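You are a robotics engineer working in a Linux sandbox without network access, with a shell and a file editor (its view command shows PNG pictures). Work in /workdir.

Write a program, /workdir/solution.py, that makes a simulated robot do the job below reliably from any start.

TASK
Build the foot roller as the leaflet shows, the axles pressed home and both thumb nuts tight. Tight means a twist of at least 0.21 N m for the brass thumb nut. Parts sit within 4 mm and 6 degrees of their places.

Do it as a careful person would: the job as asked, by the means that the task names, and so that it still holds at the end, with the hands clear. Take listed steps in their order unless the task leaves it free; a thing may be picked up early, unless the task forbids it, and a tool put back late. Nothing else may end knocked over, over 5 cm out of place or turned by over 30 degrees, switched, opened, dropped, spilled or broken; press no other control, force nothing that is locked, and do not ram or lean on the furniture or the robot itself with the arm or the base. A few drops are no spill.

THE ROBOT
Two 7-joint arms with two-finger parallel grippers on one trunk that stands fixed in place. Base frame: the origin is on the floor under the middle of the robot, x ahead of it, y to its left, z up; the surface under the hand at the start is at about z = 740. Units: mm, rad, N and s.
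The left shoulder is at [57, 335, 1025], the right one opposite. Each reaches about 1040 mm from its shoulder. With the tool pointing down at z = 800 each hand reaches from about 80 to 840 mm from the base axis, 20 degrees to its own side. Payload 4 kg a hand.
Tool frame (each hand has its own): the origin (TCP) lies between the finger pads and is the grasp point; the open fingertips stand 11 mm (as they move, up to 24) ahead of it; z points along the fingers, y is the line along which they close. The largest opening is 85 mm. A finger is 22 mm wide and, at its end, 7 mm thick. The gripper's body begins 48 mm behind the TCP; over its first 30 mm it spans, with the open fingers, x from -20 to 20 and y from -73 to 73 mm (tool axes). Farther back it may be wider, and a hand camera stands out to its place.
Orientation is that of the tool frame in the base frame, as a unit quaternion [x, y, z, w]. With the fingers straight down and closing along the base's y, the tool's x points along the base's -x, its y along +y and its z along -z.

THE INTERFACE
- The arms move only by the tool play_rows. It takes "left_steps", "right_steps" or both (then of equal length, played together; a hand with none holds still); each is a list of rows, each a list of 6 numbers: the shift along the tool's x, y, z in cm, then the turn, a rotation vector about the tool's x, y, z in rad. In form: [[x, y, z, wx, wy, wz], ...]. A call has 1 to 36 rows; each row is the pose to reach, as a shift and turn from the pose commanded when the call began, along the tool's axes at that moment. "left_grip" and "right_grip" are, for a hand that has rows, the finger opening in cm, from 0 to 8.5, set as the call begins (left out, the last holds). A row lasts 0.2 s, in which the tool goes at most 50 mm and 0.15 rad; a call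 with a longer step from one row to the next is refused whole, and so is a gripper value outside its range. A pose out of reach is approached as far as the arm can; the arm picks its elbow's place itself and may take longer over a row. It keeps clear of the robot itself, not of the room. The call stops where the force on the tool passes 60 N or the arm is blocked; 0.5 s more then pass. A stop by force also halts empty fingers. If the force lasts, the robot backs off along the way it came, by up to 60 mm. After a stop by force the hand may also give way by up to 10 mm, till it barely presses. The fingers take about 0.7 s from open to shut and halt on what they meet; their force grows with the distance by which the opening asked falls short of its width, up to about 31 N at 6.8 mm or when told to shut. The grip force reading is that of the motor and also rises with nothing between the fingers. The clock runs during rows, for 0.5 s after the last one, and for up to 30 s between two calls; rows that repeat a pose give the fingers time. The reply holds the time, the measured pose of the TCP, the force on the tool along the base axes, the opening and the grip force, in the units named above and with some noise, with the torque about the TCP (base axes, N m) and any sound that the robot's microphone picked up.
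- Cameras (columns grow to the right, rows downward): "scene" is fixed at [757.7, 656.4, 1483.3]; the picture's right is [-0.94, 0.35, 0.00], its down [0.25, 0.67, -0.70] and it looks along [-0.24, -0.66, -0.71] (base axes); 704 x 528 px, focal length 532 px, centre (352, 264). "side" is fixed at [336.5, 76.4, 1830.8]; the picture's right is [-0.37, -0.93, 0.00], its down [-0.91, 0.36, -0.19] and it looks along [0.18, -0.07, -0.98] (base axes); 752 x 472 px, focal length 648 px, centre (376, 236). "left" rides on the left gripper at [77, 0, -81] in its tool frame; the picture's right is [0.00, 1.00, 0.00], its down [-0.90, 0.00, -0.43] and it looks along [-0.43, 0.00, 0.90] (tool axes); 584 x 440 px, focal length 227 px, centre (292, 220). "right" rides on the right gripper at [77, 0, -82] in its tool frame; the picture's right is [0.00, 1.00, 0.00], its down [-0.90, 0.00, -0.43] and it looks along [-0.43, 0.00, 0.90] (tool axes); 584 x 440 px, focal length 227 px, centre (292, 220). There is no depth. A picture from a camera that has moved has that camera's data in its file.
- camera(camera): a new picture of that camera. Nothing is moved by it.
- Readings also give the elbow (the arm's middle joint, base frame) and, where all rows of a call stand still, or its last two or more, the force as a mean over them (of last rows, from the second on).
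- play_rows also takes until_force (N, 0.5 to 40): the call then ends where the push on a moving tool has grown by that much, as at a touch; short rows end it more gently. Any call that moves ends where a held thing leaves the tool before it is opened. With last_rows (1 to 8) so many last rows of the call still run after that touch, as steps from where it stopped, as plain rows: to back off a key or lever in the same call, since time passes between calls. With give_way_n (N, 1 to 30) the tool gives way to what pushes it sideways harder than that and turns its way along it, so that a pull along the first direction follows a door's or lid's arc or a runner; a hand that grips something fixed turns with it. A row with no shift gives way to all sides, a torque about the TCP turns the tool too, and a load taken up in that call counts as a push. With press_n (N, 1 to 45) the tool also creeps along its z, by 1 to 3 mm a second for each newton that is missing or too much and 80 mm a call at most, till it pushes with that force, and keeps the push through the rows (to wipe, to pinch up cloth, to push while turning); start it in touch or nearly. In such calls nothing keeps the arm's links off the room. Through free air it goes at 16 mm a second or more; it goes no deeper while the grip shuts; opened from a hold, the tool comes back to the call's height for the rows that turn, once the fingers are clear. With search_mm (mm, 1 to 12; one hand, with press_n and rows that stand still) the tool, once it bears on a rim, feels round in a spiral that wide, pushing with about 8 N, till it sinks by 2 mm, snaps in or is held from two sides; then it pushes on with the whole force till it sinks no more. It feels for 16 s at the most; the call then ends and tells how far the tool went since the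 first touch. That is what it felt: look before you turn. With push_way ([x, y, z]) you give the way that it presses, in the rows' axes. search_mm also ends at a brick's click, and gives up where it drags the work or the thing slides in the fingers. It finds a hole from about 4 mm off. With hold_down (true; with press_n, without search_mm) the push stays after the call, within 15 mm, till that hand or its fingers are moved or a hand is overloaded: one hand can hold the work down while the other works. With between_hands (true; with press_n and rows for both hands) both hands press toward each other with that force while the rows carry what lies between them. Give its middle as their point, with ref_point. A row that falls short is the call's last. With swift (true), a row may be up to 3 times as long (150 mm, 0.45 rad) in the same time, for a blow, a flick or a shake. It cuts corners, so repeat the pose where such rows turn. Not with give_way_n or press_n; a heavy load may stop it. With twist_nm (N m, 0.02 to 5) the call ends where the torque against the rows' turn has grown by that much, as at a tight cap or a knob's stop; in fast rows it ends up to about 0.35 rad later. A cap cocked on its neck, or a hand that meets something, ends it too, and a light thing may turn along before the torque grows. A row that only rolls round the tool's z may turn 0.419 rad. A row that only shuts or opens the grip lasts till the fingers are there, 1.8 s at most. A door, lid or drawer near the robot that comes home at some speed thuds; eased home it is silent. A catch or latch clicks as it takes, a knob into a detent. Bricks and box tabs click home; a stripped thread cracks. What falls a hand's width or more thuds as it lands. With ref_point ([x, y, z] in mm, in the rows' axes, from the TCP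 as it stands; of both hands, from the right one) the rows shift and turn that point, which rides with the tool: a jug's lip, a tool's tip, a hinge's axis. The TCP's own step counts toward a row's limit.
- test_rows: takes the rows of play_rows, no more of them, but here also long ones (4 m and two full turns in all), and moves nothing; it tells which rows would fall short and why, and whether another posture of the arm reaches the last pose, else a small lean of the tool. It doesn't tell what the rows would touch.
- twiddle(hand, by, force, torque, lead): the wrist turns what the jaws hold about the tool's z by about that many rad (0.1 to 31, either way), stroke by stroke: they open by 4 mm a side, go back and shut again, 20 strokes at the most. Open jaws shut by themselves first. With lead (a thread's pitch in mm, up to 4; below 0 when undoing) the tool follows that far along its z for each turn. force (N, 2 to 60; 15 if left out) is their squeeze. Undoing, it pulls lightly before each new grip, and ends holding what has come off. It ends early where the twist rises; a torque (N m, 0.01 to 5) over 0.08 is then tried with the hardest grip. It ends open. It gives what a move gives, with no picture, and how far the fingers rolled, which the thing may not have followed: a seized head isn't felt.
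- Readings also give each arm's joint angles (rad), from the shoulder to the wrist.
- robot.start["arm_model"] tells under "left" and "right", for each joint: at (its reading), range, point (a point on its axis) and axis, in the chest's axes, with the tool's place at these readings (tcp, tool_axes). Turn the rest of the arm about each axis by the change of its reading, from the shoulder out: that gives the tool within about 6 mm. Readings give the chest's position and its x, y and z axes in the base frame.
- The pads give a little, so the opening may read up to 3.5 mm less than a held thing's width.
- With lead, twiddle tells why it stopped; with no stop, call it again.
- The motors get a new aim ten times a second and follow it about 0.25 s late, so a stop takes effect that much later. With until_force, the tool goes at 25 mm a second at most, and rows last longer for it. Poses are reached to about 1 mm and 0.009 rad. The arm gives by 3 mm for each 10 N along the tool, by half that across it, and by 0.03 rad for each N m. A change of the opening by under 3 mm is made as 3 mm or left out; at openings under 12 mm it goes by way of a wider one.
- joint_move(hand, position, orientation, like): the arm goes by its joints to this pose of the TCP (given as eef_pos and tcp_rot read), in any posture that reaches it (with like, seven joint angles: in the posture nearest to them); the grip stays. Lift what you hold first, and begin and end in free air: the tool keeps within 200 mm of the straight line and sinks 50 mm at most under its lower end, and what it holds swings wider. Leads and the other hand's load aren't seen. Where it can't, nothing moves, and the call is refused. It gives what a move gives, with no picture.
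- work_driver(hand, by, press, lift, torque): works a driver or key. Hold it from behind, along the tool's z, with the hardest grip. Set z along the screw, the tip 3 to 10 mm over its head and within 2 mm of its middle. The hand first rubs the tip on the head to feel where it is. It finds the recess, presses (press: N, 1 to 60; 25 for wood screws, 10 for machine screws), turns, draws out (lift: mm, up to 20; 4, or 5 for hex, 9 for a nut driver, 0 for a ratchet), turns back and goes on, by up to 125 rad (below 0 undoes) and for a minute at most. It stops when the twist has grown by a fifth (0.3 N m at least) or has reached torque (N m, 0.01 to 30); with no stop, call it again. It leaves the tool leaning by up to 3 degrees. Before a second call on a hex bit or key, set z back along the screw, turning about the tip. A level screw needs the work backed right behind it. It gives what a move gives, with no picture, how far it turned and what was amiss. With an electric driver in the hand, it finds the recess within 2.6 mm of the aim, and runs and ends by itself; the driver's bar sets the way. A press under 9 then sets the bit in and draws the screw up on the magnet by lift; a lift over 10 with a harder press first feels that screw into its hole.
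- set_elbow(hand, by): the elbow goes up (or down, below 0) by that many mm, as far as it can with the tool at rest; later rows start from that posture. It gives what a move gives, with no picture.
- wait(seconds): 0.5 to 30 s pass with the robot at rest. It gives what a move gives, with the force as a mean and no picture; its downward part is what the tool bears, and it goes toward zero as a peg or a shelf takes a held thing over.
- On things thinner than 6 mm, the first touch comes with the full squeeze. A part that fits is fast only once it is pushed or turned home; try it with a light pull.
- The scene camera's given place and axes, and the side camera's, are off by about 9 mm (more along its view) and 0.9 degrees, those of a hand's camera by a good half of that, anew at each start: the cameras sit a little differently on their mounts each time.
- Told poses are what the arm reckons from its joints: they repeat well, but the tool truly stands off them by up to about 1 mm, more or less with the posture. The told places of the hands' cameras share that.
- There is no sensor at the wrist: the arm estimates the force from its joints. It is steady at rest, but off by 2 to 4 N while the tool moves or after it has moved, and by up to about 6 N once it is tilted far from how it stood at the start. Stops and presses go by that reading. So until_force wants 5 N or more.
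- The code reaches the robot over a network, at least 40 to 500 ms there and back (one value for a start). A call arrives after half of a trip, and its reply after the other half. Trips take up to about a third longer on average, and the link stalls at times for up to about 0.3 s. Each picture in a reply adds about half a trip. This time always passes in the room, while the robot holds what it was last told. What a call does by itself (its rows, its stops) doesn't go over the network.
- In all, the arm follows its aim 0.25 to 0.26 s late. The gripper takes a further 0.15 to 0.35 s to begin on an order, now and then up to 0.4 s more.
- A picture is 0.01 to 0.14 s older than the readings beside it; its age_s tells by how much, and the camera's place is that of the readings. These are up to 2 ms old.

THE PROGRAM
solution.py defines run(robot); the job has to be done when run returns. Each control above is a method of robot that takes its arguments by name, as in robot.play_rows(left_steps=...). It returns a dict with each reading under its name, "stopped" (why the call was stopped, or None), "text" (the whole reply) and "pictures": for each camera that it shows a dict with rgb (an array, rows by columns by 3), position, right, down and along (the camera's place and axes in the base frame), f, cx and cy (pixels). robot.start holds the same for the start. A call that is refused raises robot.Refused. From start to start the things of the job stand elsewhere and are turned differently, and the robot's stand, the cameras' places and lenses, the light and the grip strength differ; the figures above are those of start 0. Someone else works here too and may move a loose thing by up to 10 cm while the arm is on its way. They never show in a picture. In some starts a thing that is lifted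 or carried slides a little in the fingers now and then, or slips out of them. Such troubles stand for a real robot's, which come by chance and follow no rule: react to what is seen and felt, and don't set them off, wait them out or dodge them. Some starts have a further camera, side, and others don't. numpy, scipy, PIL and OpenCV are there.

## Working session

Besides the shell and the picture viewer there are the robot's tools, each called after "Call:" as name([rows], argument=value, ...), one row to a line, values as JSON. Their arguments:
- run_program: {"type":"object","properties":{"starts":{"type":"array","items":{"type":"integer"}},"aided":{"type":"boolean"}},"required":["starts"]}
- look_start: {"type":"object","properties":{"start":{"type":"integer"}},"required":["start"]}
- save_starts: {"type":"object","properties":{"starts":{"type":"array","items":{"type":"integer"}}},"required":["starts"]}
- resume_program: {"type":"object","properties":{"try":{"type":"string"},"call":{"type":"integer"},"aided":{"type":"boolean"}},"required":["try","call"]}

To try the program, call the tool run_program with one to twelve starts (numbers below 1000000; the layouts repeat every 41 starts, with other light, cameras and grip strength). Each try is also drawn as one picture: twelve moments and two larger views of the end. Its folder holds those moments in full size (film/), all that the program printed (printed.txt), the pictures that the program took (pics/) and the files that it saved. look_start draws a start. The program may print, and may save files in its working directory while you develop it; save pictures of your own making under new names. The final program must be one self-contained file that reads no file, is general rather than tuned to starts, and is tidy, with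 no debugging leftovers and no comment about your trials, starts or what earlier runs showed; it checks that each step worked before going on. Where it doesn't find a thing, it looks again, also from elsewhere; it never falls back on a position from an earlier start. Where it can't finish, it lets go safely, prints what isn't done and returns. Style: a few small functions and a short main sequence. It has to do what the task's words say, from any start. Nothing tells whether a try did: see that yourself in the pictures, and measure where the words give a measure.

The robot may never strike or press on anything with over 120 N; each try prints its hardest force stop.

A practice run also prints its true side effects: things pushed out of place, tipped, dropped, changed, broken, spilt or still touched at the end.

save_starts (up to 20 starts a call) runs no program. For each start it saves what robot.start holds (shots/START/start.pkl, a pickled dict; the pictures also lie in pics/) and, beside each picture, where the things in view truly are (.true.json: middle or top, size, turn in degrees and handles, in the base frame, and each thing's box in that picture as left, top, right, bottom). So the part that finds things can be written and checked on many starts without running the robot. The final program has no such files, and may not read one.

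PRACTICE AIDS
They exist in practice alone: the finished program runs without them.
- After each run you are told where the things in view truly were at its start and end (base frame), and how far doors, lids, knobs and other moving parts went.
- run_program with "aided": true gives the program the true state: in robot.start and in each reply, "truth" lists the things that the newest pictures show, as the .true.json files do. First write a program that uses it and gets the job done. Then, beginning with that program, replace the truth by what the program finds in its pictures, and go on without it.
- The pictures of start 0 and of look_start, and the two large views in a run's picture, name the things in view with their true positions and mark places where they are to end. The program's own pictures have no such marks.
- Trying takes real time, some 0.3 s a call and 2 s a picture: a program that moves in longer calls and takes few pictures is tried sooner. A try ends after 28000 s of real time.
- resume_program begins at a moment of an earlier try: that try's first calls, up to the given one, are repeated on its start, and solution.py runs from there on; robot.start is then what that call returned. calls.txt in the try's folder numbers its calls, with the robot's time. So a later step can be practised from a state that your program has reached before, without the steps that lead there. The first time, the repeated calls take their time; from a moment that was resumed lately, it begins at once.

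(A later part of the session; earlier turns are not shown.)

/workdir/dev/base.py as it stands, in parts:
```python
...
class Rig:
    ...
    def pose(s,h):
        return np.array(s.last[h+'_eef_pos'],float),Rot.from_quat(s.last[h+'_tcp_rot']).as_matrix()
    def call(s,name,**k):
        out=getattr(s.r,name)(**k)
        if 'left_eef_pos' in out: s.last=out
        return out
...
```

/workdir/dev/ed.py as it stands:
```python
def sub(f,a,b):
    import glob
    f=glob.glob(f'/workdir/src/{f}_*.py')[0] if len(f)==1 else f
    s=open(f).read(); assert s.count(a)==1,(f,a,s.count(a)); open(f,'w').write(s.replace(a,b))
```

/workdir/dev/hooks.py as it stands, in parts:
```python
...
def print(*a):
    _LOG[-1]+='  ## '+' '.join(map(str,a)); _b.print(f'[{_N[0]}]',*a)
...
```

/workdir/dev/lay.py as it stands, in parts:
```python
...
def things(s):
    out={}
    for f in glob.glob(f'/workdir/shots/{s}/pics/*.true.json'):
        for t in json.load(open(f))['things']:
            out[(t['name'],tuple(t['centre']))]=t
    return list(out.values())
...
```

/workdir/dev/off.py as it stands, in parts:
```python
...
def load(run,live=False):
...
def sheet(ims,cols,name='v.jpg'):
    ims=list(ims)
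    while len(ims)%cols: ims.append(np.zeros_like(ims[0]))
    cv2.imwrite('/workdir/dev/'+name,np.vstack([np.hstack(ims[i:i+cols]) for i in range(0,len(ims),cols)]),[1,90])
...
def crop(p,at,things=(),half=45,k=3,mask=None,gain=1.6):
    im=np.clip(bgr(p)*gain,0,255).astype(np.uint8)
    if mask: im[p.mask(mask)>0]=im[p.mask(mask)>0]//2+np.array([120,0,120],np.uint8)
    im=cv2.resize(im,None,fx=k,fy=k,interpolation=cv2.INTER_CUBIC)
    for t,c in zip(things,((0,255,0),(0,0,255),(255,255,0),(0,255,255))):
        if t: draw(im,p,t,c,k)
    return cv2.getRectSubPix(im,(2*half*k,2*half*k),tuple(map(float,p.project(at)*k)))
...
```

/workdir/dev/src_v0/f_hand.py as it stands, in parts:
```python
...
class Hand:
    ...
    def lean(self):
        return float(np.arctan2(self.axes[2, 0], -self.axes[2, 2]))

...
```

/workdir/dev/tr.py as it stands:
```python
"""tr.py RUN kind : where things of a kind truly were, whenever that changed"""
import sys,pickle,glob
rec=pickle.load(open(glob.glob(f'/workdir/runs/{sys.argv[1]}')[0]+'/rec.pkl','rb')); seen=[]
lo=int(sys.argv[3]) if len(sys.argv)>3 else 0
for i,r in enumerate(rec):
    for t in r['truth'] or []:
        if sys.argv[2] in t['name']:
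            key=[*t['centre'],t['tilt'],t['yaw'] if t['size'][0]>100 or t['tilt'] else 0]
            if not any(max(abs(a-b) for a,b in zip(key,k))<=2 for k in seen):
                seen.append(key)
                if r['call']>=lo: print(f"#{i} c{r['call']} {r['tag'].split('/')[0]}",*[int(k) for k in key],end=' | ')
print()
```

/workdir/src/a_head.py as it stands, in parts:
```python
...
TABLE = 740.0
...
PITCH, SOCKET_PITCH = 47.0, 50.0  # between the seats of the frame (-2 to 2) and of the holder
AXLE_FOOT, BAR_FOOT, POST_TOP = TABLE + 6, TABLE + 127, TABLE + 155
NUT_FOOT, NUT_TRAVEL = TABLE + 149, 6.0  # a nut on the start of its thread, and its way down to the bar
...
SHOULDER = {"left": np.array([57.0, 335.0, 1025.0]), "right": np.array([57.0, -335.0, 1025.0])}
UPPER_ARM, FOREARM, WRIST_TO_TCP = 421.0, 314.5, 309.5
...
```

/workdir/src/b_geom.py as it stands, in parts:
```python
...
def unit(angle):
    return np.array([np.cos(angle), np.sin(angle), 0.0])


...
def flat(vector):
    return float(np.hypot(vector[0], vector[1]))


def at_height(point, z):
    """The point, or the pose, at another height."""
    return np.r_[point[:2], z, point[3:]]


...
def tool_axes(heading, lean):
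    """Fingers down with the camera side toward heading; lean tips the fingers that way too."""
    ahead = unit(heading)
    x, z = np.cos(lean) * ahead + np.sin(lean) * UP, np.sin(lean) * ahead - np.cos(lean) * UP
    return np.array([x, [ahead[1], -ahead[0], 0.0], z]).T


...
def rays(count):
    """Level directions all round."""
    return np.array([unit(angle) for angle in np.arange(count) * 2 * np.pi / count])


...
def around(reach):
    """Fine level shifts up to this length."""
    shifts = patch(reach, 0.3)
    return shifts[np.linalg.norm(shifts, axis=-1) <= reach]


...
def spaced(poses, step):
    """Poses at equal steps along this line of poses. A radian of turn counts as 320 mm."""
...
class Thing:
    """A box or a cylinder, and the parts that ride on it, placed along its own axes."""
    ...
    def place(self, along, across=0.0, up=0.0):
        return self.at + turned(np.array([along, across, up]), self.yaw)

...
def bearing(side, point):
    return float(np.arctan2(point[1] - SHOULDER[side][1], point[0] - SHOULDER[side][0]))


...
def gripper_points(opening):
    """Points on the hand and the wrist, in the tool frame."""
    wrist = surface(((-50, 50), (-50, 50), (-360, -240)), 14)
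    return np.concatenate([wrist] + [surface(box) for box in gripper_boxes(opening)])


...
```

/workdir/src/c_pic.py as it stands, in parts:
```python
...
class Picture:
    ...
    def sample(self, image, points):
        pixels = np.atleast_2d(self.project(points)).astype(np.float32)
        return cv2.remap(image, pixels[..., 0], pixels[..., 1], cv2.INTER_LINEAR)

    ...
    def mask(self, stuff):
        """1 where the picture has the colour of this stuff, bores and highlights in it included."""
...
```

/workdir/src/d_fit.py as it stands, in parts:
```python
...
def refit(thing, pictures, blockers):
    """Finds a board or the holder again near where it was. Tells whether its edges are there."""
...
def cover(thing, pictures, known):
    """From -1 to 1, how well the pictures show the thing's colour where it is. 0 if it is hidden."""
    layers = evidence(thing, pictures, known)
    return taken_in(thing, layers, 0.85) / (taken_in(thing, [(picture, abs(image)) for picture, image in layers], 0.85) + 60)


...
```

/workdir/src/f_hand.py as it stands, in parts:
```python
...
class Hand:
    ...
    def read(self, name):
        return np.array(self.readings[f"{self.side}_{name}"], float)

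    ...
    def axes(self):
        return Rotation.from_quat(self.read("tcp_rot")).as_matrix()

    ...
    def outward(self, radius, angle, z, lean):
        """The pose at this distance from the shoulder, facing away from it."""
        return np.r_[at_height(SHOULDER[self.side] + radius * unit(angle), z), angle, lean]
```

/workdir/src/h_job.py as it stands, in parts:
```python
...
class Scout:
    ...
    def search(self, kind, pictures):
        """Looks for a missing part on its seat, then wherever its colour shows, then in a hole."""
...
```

```bash
cd /workdir && ls runs/015_start3 runs/015_start3/film; cat dev/lay.py; python3 - <<'E'
import sys; sys.path.insert(0,'dev')
from lay import things
import numpy as np
for n in range(40):
    T=things(n)
    f=[t for t in T if t['name']=='foot roller frame'][0]
    print(n,np.round(f['centre'][:2]),round(f['yaw']),end=' | ')
E
```

```text
runs/015_start3:
calls.txt
film
film.png
log.txt
pics
printed.txt
rec.pkl
solution.py

runs/015_start3/film:
00_0s.png
01_35s.png
02_79s.png
03_122s.png
04_176s.png
05_244s.png
06_378s.png
07_523s.png
08_681s.png
09_801s.png
10_1024s.png
11_1268s.png
import pickle, numpy as np, json, glob
def things(s):
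    out={}
    for f in glob.glob(f'/workdir/shots/{s}/pics/*.true.json'):
        for t in json.load(open(f))['things']:
            out[(t['name'],tuple(t['centre']))]=t
    return list(out.values())
if __name__=='__main__':
    names=set()
    for s in range(40):
        T=things(s)
        for t in T: names.add((t['name'],tuple(t['size']),tuple(t['foot_top_z'])))
        f=lambda n:[(int(t['centre'][0]),int(t['centre'][1]),int(t['yaw'])) for t in T if n in t['name']]
        print(s,'F',f('frame'),'B',f('bar'),'A',[a[:2] for a in f('axle')],'n',len(T))
    for n in sorted(names): print(n)
    for n in ['pale','dark','red','axle','frame','bar']:
        P=np.array([t['centre'] for s in range(40) for t in things(s) if n in t['name']]); print(n,P.min(0),P.max(0))
0 [487.   1.] -107 | 1 [749. 177.] 149 | 2 [ 692. -220.] -166 | 3 [572.  29.] -96 | 4 [573. -46.] -76 | 5 [572. -89.] 72 | 6 [505. 201.] -78 | 7 [557.  -2.] -95 | 8 [540.  -2.] 59 | 9 [ 531. -311.] -100 | 10 [ 603. -171.] 165 | 11 [442. -62.] -141 | 12 [603.  58.] 76 | 13 [ 636. -141.] -90 | 14 [493. -98.] -109 | 15 [438.   2.] 90 | 16 [514. 283.] -100 | 17 [ 600. -152.] 67 | 18 [604.  39.] -69 | 19 [505.  34.] -81 | 20 [510.  76.] -92 | 21 [511.  13.] 147 | 22 [ 527. -196.] 168 | 23 [455. -69.] 64 | 24 [ 625. -101.] -173 | 25 [611. -86.] -93 | 26 [552. -40.] -105 | 27 [ 614. -236.] -46 | 28 [ 631. -240.] 4 | 29 [712.  89.] 179 | 30 [ 709. -232.] 172 | 31 [699. 134.] -1 | 32 [559.  89.] -80 | 33 [565. -85.] -82 | 34 [377. -76.] -92 | 35 [493. -36.] 92 | 36 [721.   2.] -174 | 37 [630. -76.] -154 | 38 [489.  -5.] -91 | 39 [ 566. -128.] -79 | 
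```

```bash
cd /workdir && cat runs/016_start6/printed.txt | cut -c1-120; python3 - <<'E'
import re,glob,numpy as np
def pf(l): return np.array(eval(re.search(r' p(\[[^\]]*\])',l).group(1)))
for f in sorted(glob.glob('/workdir/runs/01[45]*/log.txt')):
    L=open(f).read().replace('_play2/','').split('\n')
    for i,l in enumerate(L):
        if re.match(r'\d+ t\S+ . mount ',l) and 15<float(re.search(r' o([\d.]+)',l).group(1))<30:
            p0=pf(l); s=f.split('/')[-2]+f' c{i+1} '+re.search(r' o[\d.]+ g[\d.]+',l).group(0)
            for m in L[i+1:i+9]:
                if 'mount' not in m or 'rise' in m: break
                s+=' '+('R' if 'feel_round' in m else 'L' if 'let_go' in m else '')+str((pf(m)-p0+[0,0,18]).round(1))
            print(s)
E
```

```text
[2] go cmd [-0.3 -0.4  0.2] goal [0.  0.  0.2] [ 6. -0. -0.]
[3] dn cmd [-0.5  0.2  0.3] goal [-0.2  0.5  0.1] [-4. -6. -0.]
[4] again cmd [-0.6  0.6  0.5] goal [-0.1  0.4  0.2] [ 0.  4. -0.]
[5] again cmd [-0.5  0.4  0.5] goal [ 0.1 -0.2  0. ] [ 4. -4. -0.]
[6] again cmd [-0.3  0.3  0.4] goal [ 0.2 -0.1 -0.1] [ 0.  6. -0.]
[7] feel cmd [-0.3 -0.1 -0.1] goal [ 0.  -0.4 -0.5] [-4. -6. -0.]
[8] feel cmd [-0.6  0.4  0.5] goal [-0.3  0.5  0.6] [0. 6. 2.]
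[9] raw[0, 0, -3] cmd [-0.3  0.3  0. ] goal [0.  0.4 0.1] [0. 6. 2.]
[10] raw[0, 0, -3] cmd [-0.4  0.3  0.2] goal [-0.1  0.4  0.3] [0. 6. 2.]
[11] raw[0.5, 0, 0] cmd [-0.8  0.3  0.5] goal [-0.5  0.4  0.6] [0. 6. 2.]
[12] raw[0.5, 0, 0] cmd [-1.3  0.3  0.4] goal [-1.   0.4  0.5] [0. 6. 2.]
[13] raw[-0.5, 0, 0] cmd [-0.8  0.3  0.4] goal [-0.5  0.4  0.5] [0. 6. 2.]
[14] raw[-0.5, 0, 0] cmd [-0.3  0.3  0.4] goal [0.  0.4 0.5] [0. 6. 2.]
[15] raw[0, 0, 0] cmd [-0.3  0.3  0.4] goal [0.  0.4 0.5] [0. 6. 2.]
[16] go cmd [-0.6 -0.2  0.2] goal [-0.3 -0.4 -0.1] [ 2. -0. -3.]
[17] dn cmd [-0.8  0.5  0.6] goal [-0.1  0.6  0.4] [ 2. -0. -1.]
[18] again cmd [-0.9  0.3  0.1] goal [-0.1 -0.2 -0.5] [-5. -3.  6.]
[19] again cmd [-0.8  0.3  0.2] goal [0.1 0.  0.1] [ 2. -0. -1.]
[20] again cmd [-0.8  0.1 -0. ] goal [ 0.  -0.2 -0.2] [ 2. -0. -1.]
[21] feel cmd [-0.9  0.1 -0. ] goal [-0.1  0.   0. ] [ 2. -0. -1.]
[22] feel cmd [-0.5 -0.   0.2] goal [ 0.4 -0.1  0.2] [ 2. -0. -1.]
[23] raw[0, 0, -3] cmd [-0.7  0.6 -0.1] goal [ 0.2  0.5 -0.1] [-3.  5. -1.]
[24] raw[0, 0, -3] cmd [-0.4  0.4  0.5] goal [0.5 0.3 0.5] [-3.  5. -1.]
[25] raw[0.5, 0, 0] cmd [-0.9  0.4  0.5] goal [0.  0.3 0.5] [-3.  5. -1.]
[26] raw[0.5, 0, 0] cmd [-0.3 -0.  -0.2] goal [ 0.6 -0.1 -0.2] [-3.  5. -1.]
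[27] raw[-0.5, 0, 0] cmd [-0.8 -0.3 -0. ] goal [ 0.1 -0.4  0. ] [-3.  5. -1.]
[28] raw[-0.5, 0, 0] cmd [-0.3 -0.3 -0.1] goal [ 0.6 -0.4 -0.1] [-3.  5. -1.]
[29] raw[0, 0, 0] cmd [-0.3 -0.3 -0.1] goal [ 0.6 -0.4 -0.1] [-3.  5. -1.]
[30] go cmd [-1.3  0.   0.3] goal [-0.9  0.3  0.4] [ 0. -6.  3.]
[31] dn cmd [-0.8  0.6  0.2] goal [ 0.4  0.5 -0.1] [-3.  1.  1.]
[32] again cmd [-1.2  0.8  0.4] goal [-0.4  0.2  0.2] [-4.  0.  1.]
[33] again cmd [-1.   0.7 -0.3] goal [ 0.2 -0.1 -0.7] [ 4.  6. -8.]
[34] again cmd [-1.   0.3  0.2] goal [ 0.  -0.4  0.5] [ 0. -6.  1.]
[35] feel cmd [-0.8 -0.   0.4] goal [ 0.2 -0.3  0.2] [4. 2. 1.]
[36] feel cmd [-0.6 -0.2  0.6] goal [ 0.2 -0.2  0.2] [4. 2. 1.]
[37] raw[0, 0, -3] cmd [-0.7 -0.5 -0.1] goal [ 0.1 -0.5 -0.5] [4. 2. 1.]
[38] raw[0, 0, -3] cmd [-0.6 -0.5 -0.2] goal [ 0.2 -0.5 -0.6] [-6. -2.  1.]
[39] raw[0.5, 0, 0] cmd [-0.4  0.1  0.1] goal [ 0.4  0.1 -0.3] [-4. -2.  1.]
[40] raw[0.5, 0, 0] cmd [-1.   0.1  0.1] goal [-0.2  0.1 -0.3] [-6. -2.  1.]
[41] raw[-0.5, 0, 0] cmd [-0.5 -0.   0.1] goal [ 0.3  0.  -0.3] [-6. -2.  1.]
[42] raw[-0.5, 0, 0] cmd [-1.  -0.5  0.1] goal [-0.2 -0.5 -0.3] [-6. -2.  1.]
[43] raw[0, 0, 0] cmd [-1.  -0.5  0.1] goal [-0.2 -0.5 -0.3] [-6. -2.  1.]
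014_start0 c633  o26.8 g30.9 [-0.6 -0.9 -0.7] [-0.7 -0.9 -1.1] R[-1.2 -1.3 -6. ] [-1.3 -1.4 -6. ] L[-1.3 -1.4 -6. ]
014_start0 c652  o26.8 g30.9 [ 0.3 -1.2  1.4] R[-4.   1.7 -4.9] [-3.8  1.8 -5. ] L[-3.9  1.8 -5. ]
014_start1 c398  o27.7 g35.6 [-0.8 -0.2 -0.6] [-1.  -0.2 -7.7] L[-1.  -0.3 -7.7]
014_start1 c429  o28.0 g36.0 [-1.3 -0.5 -0.2] [-1.1 -0.3 -6.2] L[-1.1 -0.4 -6.2]
015_start12 c568  o28.1 g27.4 [-0.4  0.3 -0.4] [-0.4  0.3 -7.5] L[-0.5  0.3 -7.6]
015_start12 c587  o26.7 g27.8 [-1.2  0.4 -1.5] [-1.3  0.5 -6.7] L[-1.3  0.5 -6.7]
015_start13 c446  o26.8 g42.8 [ 0.6 -0.2 -0.5] [ 0.5 -0.4 -0.6] R[-3.7 -6.9 -7.2] [-3.6 -6.7 -7.2] L[-3.6 -6.7 -7.2]
015_start13 c479  o27.9 g43.4 [ 0.2  0.1 -4.6] [ 0.6  0.1 -7. ] L[ 1.   0.2 -9.6]
015_start3 c370  o27.5 g33.5 [-0.3  0.2 -0.4] R[-0.1  0.2 -7.3] [-0.1  0.3 -7.3] L[-0.1  0.3 -7.4]
015_start3 c404  o28.1 g33.6 [-2.2  0.2 -6.5] [-1.4 -0.6 -6.4] L[-1.6 -0.5 -8.1]
015_start6 c450  o27.9 g22.9 [ 0.4  0.3 -1.2] [ 1.6 -0.3 -6.8] L[ 1.4 -0.3 -6.9]
015_start6 c481  o27.2 g22.4 [-0.5 -0.6 -1. ] [-0.8 -0.9 -6.8] L[-0.8 -0.9 -6.8]
015_start7 c482  o26.9 g37.2 [ 0.7  0.6 -6.4] [ 0.6  0.5 -6.4] L[ 0.   0.8 -9. ]
015_start7 c499  o26.9 g36.8 [-0.3 -0.7 -3.6] [ 0.1 -0.4 -6.4] L[-0.6 -0.6 -8.6]
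```

```bash
cd /workdir && cat > dev/t21.py <<'E'
import sys; sys.path.insert(0,'/workdir/dev')
from off import *
ims=[]
for run in ['014_start0','014_start1','015_start12','015_start13','015_start3','015_start6','015_start7']:
    P,m=load(run,True)
    for p in P:
        if p.tag.startswith('mount') and 36<p.opening<43 and p.tcp[2]>950:
            bar=[t for t in p.truth if 'bar' in t['name']][0]
            b=Thing('bar',[*bar['centre'][:2],BAR_FOOT],np.radians(bar['yaw'])); ok=refit(b,[p],[])
            s=min((-2,2),key=lambda s:flat(b.place(s*PITCH)-p.tcp)); place=Thing('nut',at_height(b.place(s*PITCH),NUT_FOOT))
            sh=around(6); mid=at_height(place.at,place.top-.5)+sh; shade=np.log(p.rgb[...,0]+15)
            score=sum(np.sign(off)*p.sample(shade,mid[:,None]+(3.1+off)*rays(24)).mean(1) for off in(-1.8,-.6,.6,1.8))/2
            face=p.sample(p.mask('brass'),mid[score.argmax()]+7.1*rays(16)).mean()
            nt=min((t for t in p.truth if 'nut' in t['name']),key=lambda t:flat(np.array(t['centre'])-place.at))
            print(run,p.index,ok,round(score.max(),2),(p.axes.T@sh[score.argmax()])[:2],round(face,2),round(cover(place,[p],[]),2),nt['centre'][2],nt['tilt'])
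            ims.append(crop(p,place.middle,[place],half=30,k=3,gain=1.1))
sheet(ims,7)
E
OMP_NUM_THREADS=1 python3 dev/t21.py
```

```text
Traceback (most recent call last):
  File "/workdir/dev/t21.py", line 14, in <module>
    nt=min((t for t in p.truth if 'nut' in t['name']),key=lambda t:flat(np.array(t['centre'])-place.at))
ValueError: min() iterable argument is empty
```

View /workdir/dev/v.jpg

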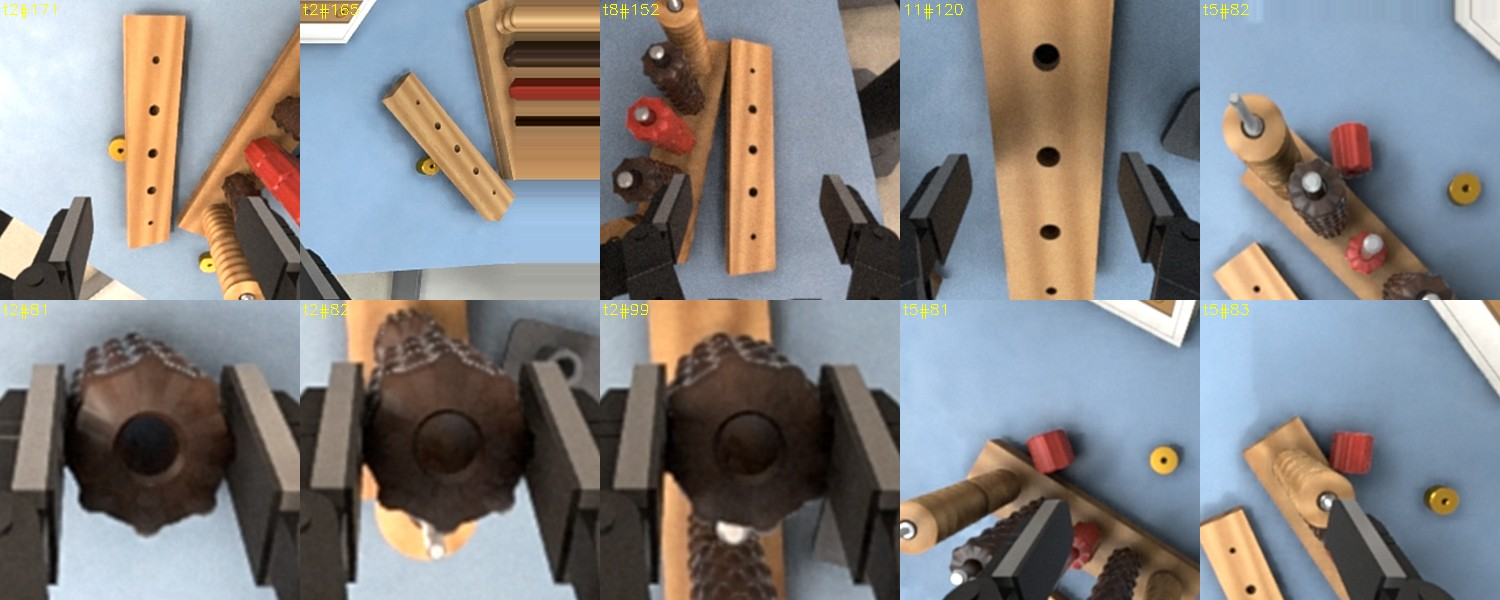

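```bash
cd /workdir && sed -i '/nt=min/d; s/,nt\[.centre.\]\[2\],nt\[.tilt.\]//' dev/t21.py && OMP_NUM_THREADS=1 python3 dev/t21.py
```

```text
014_start0 185 True 1.37 [-1.49  0.16] 1.0 0.95
014_start0 190 True 1.17 [-1.06  0.22] 1.0 0.95
014_start1 114 True 1.05 [-1.12  0.53] 1.0 0.94
014_start1 122 True 0.96 [-1.5   0.09] 1.0 0.94
015_start12 173 True 0.93 [-0.67 -0.04] 1.0 0.94
015_start12 178 True 1.12 [-1.71 -0.39] 1.0 0.95
015_start13 129 True 1.5 [-0.94  0.14] 1.0 0.94
015_start13 137 True 1.3 [-0.14  0.27] 1.0 0.94
015_start3 105 True 1.33 [-1.48  0.23] 1.0 0.95
015_start3 113 True 0.79 [-0.44  0.5 ] 0.0 -0.65
015_start6 126 True 0.65 [ 5.97 -0.55] 1.0 0.78
015_start6 134 True 1.3 [-0.67  0.99] 1.0 0.94
015_start7 144 True 0.81 [-0.93  1.57] 1.0 0.94
015_start7 149 True 0.77 [-0.91  0.26] 1.0 0.94
```

View /workdir/dev/v.jpg

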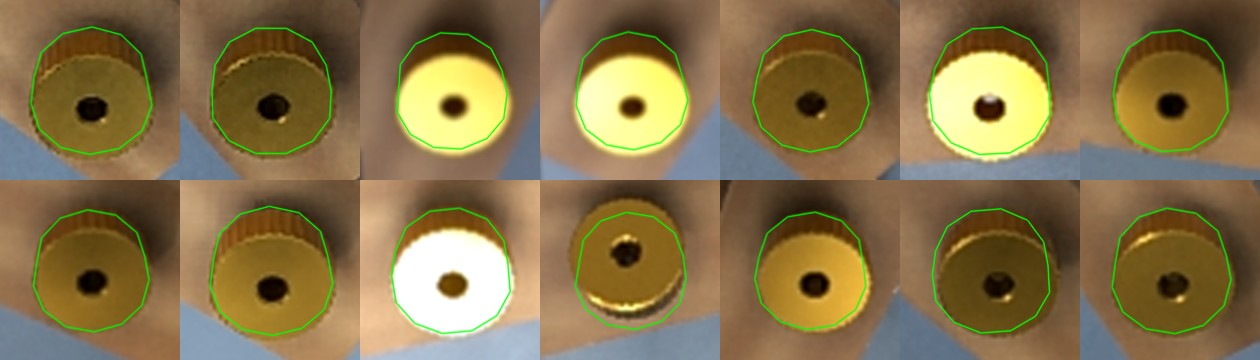

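```bash
cd /workdir && grep -h "'lead'" runs/01[345]*/log.txt | grep -o "'stopped': '[^']*'\|'stopped': \"[^\"]*\"" | sort | uniq -c; grep -h "'lead'" runs/015_start6/log.txt | head -12 | sed -e "s/.*torque': 0.3}//" | cut -c1-260; grep -c lead runs/015_start6/log.txt; grep -n -m2 -A2 twiddle runs/015_start7/calls.txt | cut -c1-400
```

```text
      1 'stopped': 'it turns too hard, or the strokes slip, at about 0.07 N m'
      1 'stopped': 'it turns too hard, or the strokes slip, at about 0.08 N m'
      2 'stopped': 'the grip shut on nothing'
     13 'stopped': 'the twist at the wrist rose to the torque asked for'
 p[489.2, 293.5, 913.9] h-3.941 l-0.006 F[1.2, -0.4, 1.7] T[-0.01, 0.22, 0.08] o42.2 g0.1 {'fingers rolled': 16.406, 'strokes': 6}
 p[488.5, 294.4, 913.0] h-3.952 l-0.002 F[-1.4, 2.1, -0.3] T[-0.18, -0.17, -0.06] o42.2 g0.0 {'fingers rolled': 12.566, 'strokes': 5}
 p[488.6, 294.6, 912.6] h-3.953 l0.002 F[1.6, -1.7, 1.4] T[0.26, 0.05, -0.09] o42.2 g0.1 {'fingers rolled': 15.708, 'strokes': 6}
 p[489.0, 294.6, 912.0] h-3.960 l0.013 F[1.3, 1.4, 1.9] T[-0.08, 0.19, -0.02] o42.2 g0.1 {'fingers rolled': 12.566, 'strokes': 5}
 p[488.7, 295.5, 911.6] h-3.801 l0.025 F[0.0, -1.4, 3.5] T[0.19, 0.18, 0.01] o42.2 g0.2 {'fingers rolled': 15.533, 'strokes': 6}
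 p[488.4, 296.3, 911.3] h-3.806 l0.018 F[-0.7, -1.7, 1.6] T[0.3, -0.07, -0.06] o42.2 g0.1 {'fingers rolled': 12.566, 'strokes': 5}  ## nut None 3.4061725035292056   ## Trouble: a nut does not get tight (None).
 p[488.7, 296.8, 914.9] h-3.941 l0.004 F[0.1, 0.1, 0.0] T[0.05, 0.08, 0.06] o42.2 g0.1 {'fingers rolled': 15.882, 'strokes': 6}
 p[489.7, 297.1, 914.7] h-3.945 l0.002 F[-0.1, -0.6, 1.1] T[0.09, 0.16, -0.12] o42.2 g0.1 {'fingers rolled': 12.566, 'strokes': 5}
 p[490.1, 297.1, 914.3] h-3.956 l-0.003 F[0.5, 0.0, 1.5] T[0.0, 0.2, 0.04] o42.8 g0.0 {'fingers rolled': 12.566, 'strokes': 5}
 p[490.2, 297.4, 912.2] h-3.793 l-0.001 F[-0.4, 0.1, -1.2] T[-0.07, 0.06, 0.09] o41.1 g0.0 {'fingers rolled': 15.533, 'strokes': 6}
 p[489.6, 297.7, 911.8] h-3.800 l0.016 F[-0.1, -0.2, -0.1] T[0.13, 0.05, 0.12] o41.1 g0.1 {'fingers rolled': 15.708, 'strokes': 6}
 p[489.7, 297.2, 911.1] h-3.812 l0.018 F[1.7, -0.5, 0.7] T[0.06, 0.43, 0.04] o40.8 g0.1 {'fingers rolled': 15.708, 'strokes': 6}  ## nut None 3.6061725035291374   ## Trouble: a nut does not get tight (None).
32
512:512 980.9 s twiddle
513:513 1054.1 s twiddle
514-514 1097.1 s twiddle
515-515 1098.2 s play_rows
```

```bash
cd /workdir && grep -n "'lead'" runs/015_start6/log.txt | tail -20 | sed -e "s/ t[0-9].*torque': 0.3}//; s/ F\[.*\] o/ o/" | cut -c1-230; grep -l "too hard" runs/*/log.txt; grep -n "too hard" runs/014*/log.txt | cut -c1-300
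```

```text
557:557 p[489.8, 298.3, 912.2] h-1.089 l-0.002 o18.4 g23.0 {'stopped': 'the grip shut on nothing', 'fingers rolled': 10.647, 'strokes': 6}  ## nut the grip shut on nothing 2.5061725035291147   ## Trouble: a nut does not get tight 
613:613 p[453.5, 304.0, 913.1] h-2.532 l-0.001 o12.9 g0.1 {'fingers rolled': 14.486, 'strokes': 6}
614:614 p[453.0, 305.3, 910.4] h-2.545 l-0.000 o12.9 g0.1 {'fingers rolled': 15.708, 'strokes': 6}
615:615 p[452.0, 304.6, 908.0] h-2.549 l0.008 o12.9 g0.1 {'heard': 'thud', 'fingers rolled': 15.708, 'strokes': 6}
616:616 p[453.5, 303.7, 907.2] h-2.561 l-0.000 o12.9 g0.1 {'fingers rolled': 15.708, 'strokes': 6}
617:617 p[454.1, 304.2, 907.1] h-2.564 l0.001 o12.9 g0.1 {'fingers rolled': 15.708, 'strokes': 6}
618:618 p[452.9, 304.4, 907.1] h-2.572 l-0.002 o12.9 g0.0 {'fingers rolled': 15.708, 'strokes': 6}  ## nut None 7.606172503529137 thud  ## Trouble: a nut does not get tight (None).
648:648 p[452.4, 304.6, 913.9] h-1.098 l-0.000 o12.9 g0.0 {'fingers rolled': 7.819, 'strokes': 9}
649:649 p[452.3, 305.8, 911.2] h-2.669 l-0.005 o12.9 g0.1 {'fingers rolled': 14.137, 'strokes': 6}
650:650 p[451.2, 306.2, 908.1] h-2.686 l-0.006 o12.9 g0.0 {'fingers rolled': 15.708, 'strokes': 6}
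651:651 p[451.1, 306.4, 907.6] h-2.690 l-0.012 o12.9 g0.0 {'fingers rolled': 15.708, 'strokes': 6}
652:652 p[453.5, 307.6, 907.3] h-2.690 l-0.013 o12.9 g0.1 {'fingers rolled': 15.708, 'strokes': 6}
653:653 p[452.3, 308.0, 907.6] h-1.857 l-0.017 o12.9 g0.1 {'fingers rolled': 14.853, 'strokes': 7}  ## nut None 7.106172503529137   ## Trouble: a nut does not get tight (None).
681:681 p[453.1, 309.5, 915.9] h-3.910 l-0.008 o12.9 g0.0 {'fingers rolled': 15.359, 'strokes': 6}
682:682 p[452.9, 309.5, 919.3] h-2.338 l-0.008 o0.0 g18.7 {'stopped': 'the grip shut on nothing', 'fingers rolled': 12.514, 'strokes': 6}  ## nut the grip shut on nothing -4.593827496470794   ## Trouble: a nut does not get tight (
709:709 p[454.0, 310.5, 914.9] h-3.910 l-0.007 o12.9 g0.0 {'fingers rolled': 17.453, 'strokes': 6}
710:710 p[454.6, 310.6, 916.4] h-3.921 l-0.007 o12.9 g0.1 {'fingers rolled': 15.708, 'strokes': 6}
711:711 p[454.5, 310.6, 919.3] h-2.812 l-0.008 o12.9 g0.0 {'stopped': 'it turns too hard, or the strokes slip, at about 0.07 N m', 'fingers rolled': 2.513, 'strokes': 3}  ## nut it turns too hard, or the strokes slip, at about 0.0
738:738 p[456.1, 312.5, 916.2] h-3.900 l-0.002 o12.9 g0.1 {'fingers rolled': 14.835, 'strokes': 6}
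739:739 p[456.0, 312.7, 919.5] h-2.846 l-0.019 o12.9 g0.0 {'stopped': 'it turns too hard, or the strokes slip, at about 0.08 N m', 'fingers rolled': 2.635, 'strokes': 3}  ## nut it turns too hard, or the strokes slip, at about 0.0
runs/015_start6/log.txt
```

```bash
cd /workdir && for s in 2 3 4 5 6 7 8 9 10 11 12 13; do echo -n "$s: "; grep "PRACTICE DROP axle\|the axle slipped" runs/015_start$s/printed.txt | tr '\n' ' '; echo; done; for s in 4 9 10 12; do python3 dev/tr.py 015_start$s axle 30 | cut -c1-700; done; cat dev/t18.py; grep -h "pull_frame" runs/01[45]*/log.txt | grep "25}" | cut -c1-200
```

```text
2: 
3: 
4: [81] PRACTICE DROP axle [592. -67. 899.] [82] Trouble: the axle slipped out of the right hand. 
5: 
6: 
7: [75] PRACTICE DROP axle [ 567. -131.  914.] [76] Trouble: the axle slipped out of the right hand. 
8: [55] PRACTICE DROP axle [ 531. -169.  900.] [56] Trouble: the axle slipped out of the right hand. 
9: [91] PRACTICE DROP axle [ 547. -360.  802.] [92] Trouble: the axle slipped out of the right hand. 
10: [75] Trouble: the axle slipped out of the right hand. 
11: 
12: [56] Trouble: the axle slipped out of the right hand. 
13: [57] PRACTICE DROP axle [ 602. -383.  801.] [58] Trouble: the axle slipped out of the right hand. 
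#17 c61 pick 670 -283 813 1 -180 | #18 c66 mount 571 -48 845 0 0 | #19 c75 pick 574 -46 813 0 0 | #21 c84 look_from 591 -66 825 0 0 | #34 c119 mount 584 -93 844 0 0 | #35 c131 look_from 586 -91 813 0 0 | 
#18 c59 mount 530 -311 845 0 0 | #19 c68 pick 531 -311 813 0 0 | #21 c76 mount 539 -265 844 0 0 | #22 c85 pick 540 -264 813 0 0 | #24 c95 look_from 607 -313 749 93 124 | 
#17 c56 pick 532 -414 813 1 169 | #18 c60 mount 647 -184 844 0 0 | #19 c69 pick 649 -183 813 0 0 | #21 c78 look_from 676 -174 763 90 -94 | #34 c114 mount 558 -159 845 0 0 | #35 c123 pick 559 -158 813 0 0 | 
#18 c58 look_from 686 -99 745 90 -18 | #31 c93 mount 591 12 845 0 0 | #32 c102 pick 593 13 813 0 0 | #34 c110 mount 603 57 845 0 0 | #35 c120 pick 605 60 813 0 0 | #89 c270 pick 655 -58 745 90 -18 | #104 c318 pick 653 -36 806 180 131 | #107 c327 mount 615 105 845 180 173 | #112 c354 mount 617 107 813 180 173 | #122 c393 mount 604 53 813 0 0 | #122 c393 mount 593 8 813 0 0 | #122 c393 mount 615 99 813 180 173 | #127 c413 mount 614 106 813 180 174 | #180 c603 approach 595 64 813 0 0 | #180 c603 approach 579 20 813 0 0 | #180 c603 approach 610 108 813 180 167 | 
import sys; sys.path.insert(0,'/workdir/dev')
from off import *
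ims=[]
for run,at,lo in (('015_start4',(591,-66,800),21),('015_start9',(607,-313,749),24),('015_start10',(676,-174,763),21),('015_start12',(686,-99,745),18)):
    P,m=load(run,True); at=np.array(at,float)
    c=[p for p in P[lo:lo+70] if 'mount' not in p.tag and p.sample(p.view(),at+30*rays(4)).min()>.5]
    ov=sorted([p for p in c if 'overlook' in p.tag][:8],key=lambda p:flat(p.told_origin-at))[:2]
    ins=sorted([p for p in c if 'overlook' not in p.tag],key=lambda p:np.linalg.norm(p.told_origin-at))
    sel=[]
    for p in ins:
        if all(np.linalg.norm(p.told_origin-q.told_origin)>70 for q in sel): sel.append(p)
    for p in (ov+sel+sel)[:6]:
        im=crop(p,at,half=65,k=2,gain=1.4); cs=cv2.findContours(cv2.getRectSubPix(cv2.resize(p.mask('steel').astype(np.uint8),None,fx=2,fy=2),(260,260),tuple(map(float,p.project(at)*2))),cv2.RETR_LIST,cv2.CHAIN_APPROX_NONE)[0]
        for cc in cs:
            for q in cc[::4,0]: im[q[1],q[0]]=(255,0,255)
        cv2.putText(im,f'{run[-2:]}#{p.index}',(2,14),0,.5,(0,255,255)); ims.append(im)
sheet(ims,6)
330 t606.6 l feel/pull_frame/draw_frame_near {'until_force': 25} p[544.4, 304.5, 867.0] h-0.182 l0.000 F[2.1, -1.3, -1.4] T[0.38, -0.14, -0.14] o33.6 g35.6 {}
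511 t868.0 r _play2/feel/pull_frame/draw_frame_near {'until_force': 25} p[535.7, -260.3, 867.1] h0.690 l0.004 F[1.4, 2.8, -0.5] T[-0.02, -0.01, 0.16] o33.6 g30.1 {}
```

```bash
cd /workdir && cp -r src /tmp/src_015 && cat > /tmp/p1.py <<'E'
import sys; sys.path.insert(0,'/workdir/dev')
from ed import sub
sub('a','import itertools\n','import itertools\nimport re\n')
sub('a','''NUT_FOOT, NUT_TRAVEL = TABLE + 149, 6.0  # a nut on the start of its thread, and its way down to the bar
NUT_TORQUE = 0.3                  # N m
''','''NUT_FOOT, THREAD = TABLE + 149, 1.0  # a nut on the start of its thread, and that thread's pitch
RUN_DOWN = 12 * np.pi             # the nut's turn from there down to the bar
TORQUE, LEAST_TORQUE = 0.3, 0.24  # N m: what a nut is given, and what will do where the pads slip
''')
sub('a','''UPPER_ARM, FOREARM''','''OTHER = {"left": "right", "right": "left"}
UPPER_ARM, FOREARM''')
sub('b','''def wrist_of(pose):
    """A pose is the TCP's x, y and z, a heading and a lean."""
''','''def outward(side, radius, angle, z, lean):
    """The pose this far from the shoulder, facing away from it. A pose is the TCP's x, y and z, a heading and a lean."""
    return np.r_[at_height(SHOULDER[side] + radius * unit(angle), z), angle, lean]


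def at_rest(side):
    return outward(side, 210, 0.0, 1080, 0.0)


def wrist_of(pose):
''')
sub('b','''    outward = bearing(side, wrist)
''','''    angle = bearing(side, wrist)
''')
sub('b','np.cos(slope) * unit(outward)','np.cos(slope) * unit(angle)')
sub('b','hinge @ unit(outward + np.pi / 2)','hinge @ unit(angle + np.pi / 2)')
sub('b','abs(pose[3] - outward) < 2.7','abs(pose[3] - angle) < 2.7')
sub('b','''@dataclass(eq=False)
class Hold:''','''def crowding(side, pose, other):
    """The cost of how near this arm, on its way from rest to the pose, comes to the other arm,
    whose hand stands upright at that point and rolls."""
    arm, room = np.linspace(SHOULDER[OTHER[side]], other, 16)[:, None, :2], 50.0
    for step in spaced([pose, at_rest(side)], 80):
        own = np.linspace(SHOULDER[side], wrist_of(step), 16)[:, :2]
        hand = (step[:3] - other + gripper_points(50) @ tool_axes(*step[3:]).T)[:, :2]
        room = min(room, np.linalg.norm(own - arm, axis=-1).min() - 160, np.linalg.norm(hand, axis=-1).min() - 125)
        if room < 0:
            return np.inf
    return 2 - room / 25


@dataclass(eq=False)
class Hold:''')
sub('f','''    def outward(self, radius, angle, z, lean):
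        """The pose at this distance from the shoulder, facing away from it."""
        return np.r_[at_height(SHOULDER[self.side] + radius * unit(angle), z), angle, lean]
''','''    def screw(self, by, **options):
        """Turns the nut between the fingers. Tells how far they rolled and why they stopped, if so."""
        reply = self.call("twiddle", hand=self.side, by=by, lead=THREAD if by > 0 else -THREAD, **options)
        return reply.get("fingers rolled", 0.0), reply["stopped"] or ""
''')
sub('f','press_n=12','press_n=8')
sub('g','hand.outward(480,','outward(hand.side, 480,')
sub('h','hand.outward(210, 0.0, 1080, 0.0)','at_rest(hand.side)')
sub('h','hand.outward(radius - 100 * shift','outward(hand.side, radius - 100 * shift')
sub('h','hand.outward(np.clip(','outward(hand.side, np.clip(')
sub('h','hand.outward(radius - back','outward(hand.side, radius - back')
E
python3 /tmp/p1.py; OMP_NUM_THREADS=1 python3 dev/t18.py
```

```text
(no output)
```

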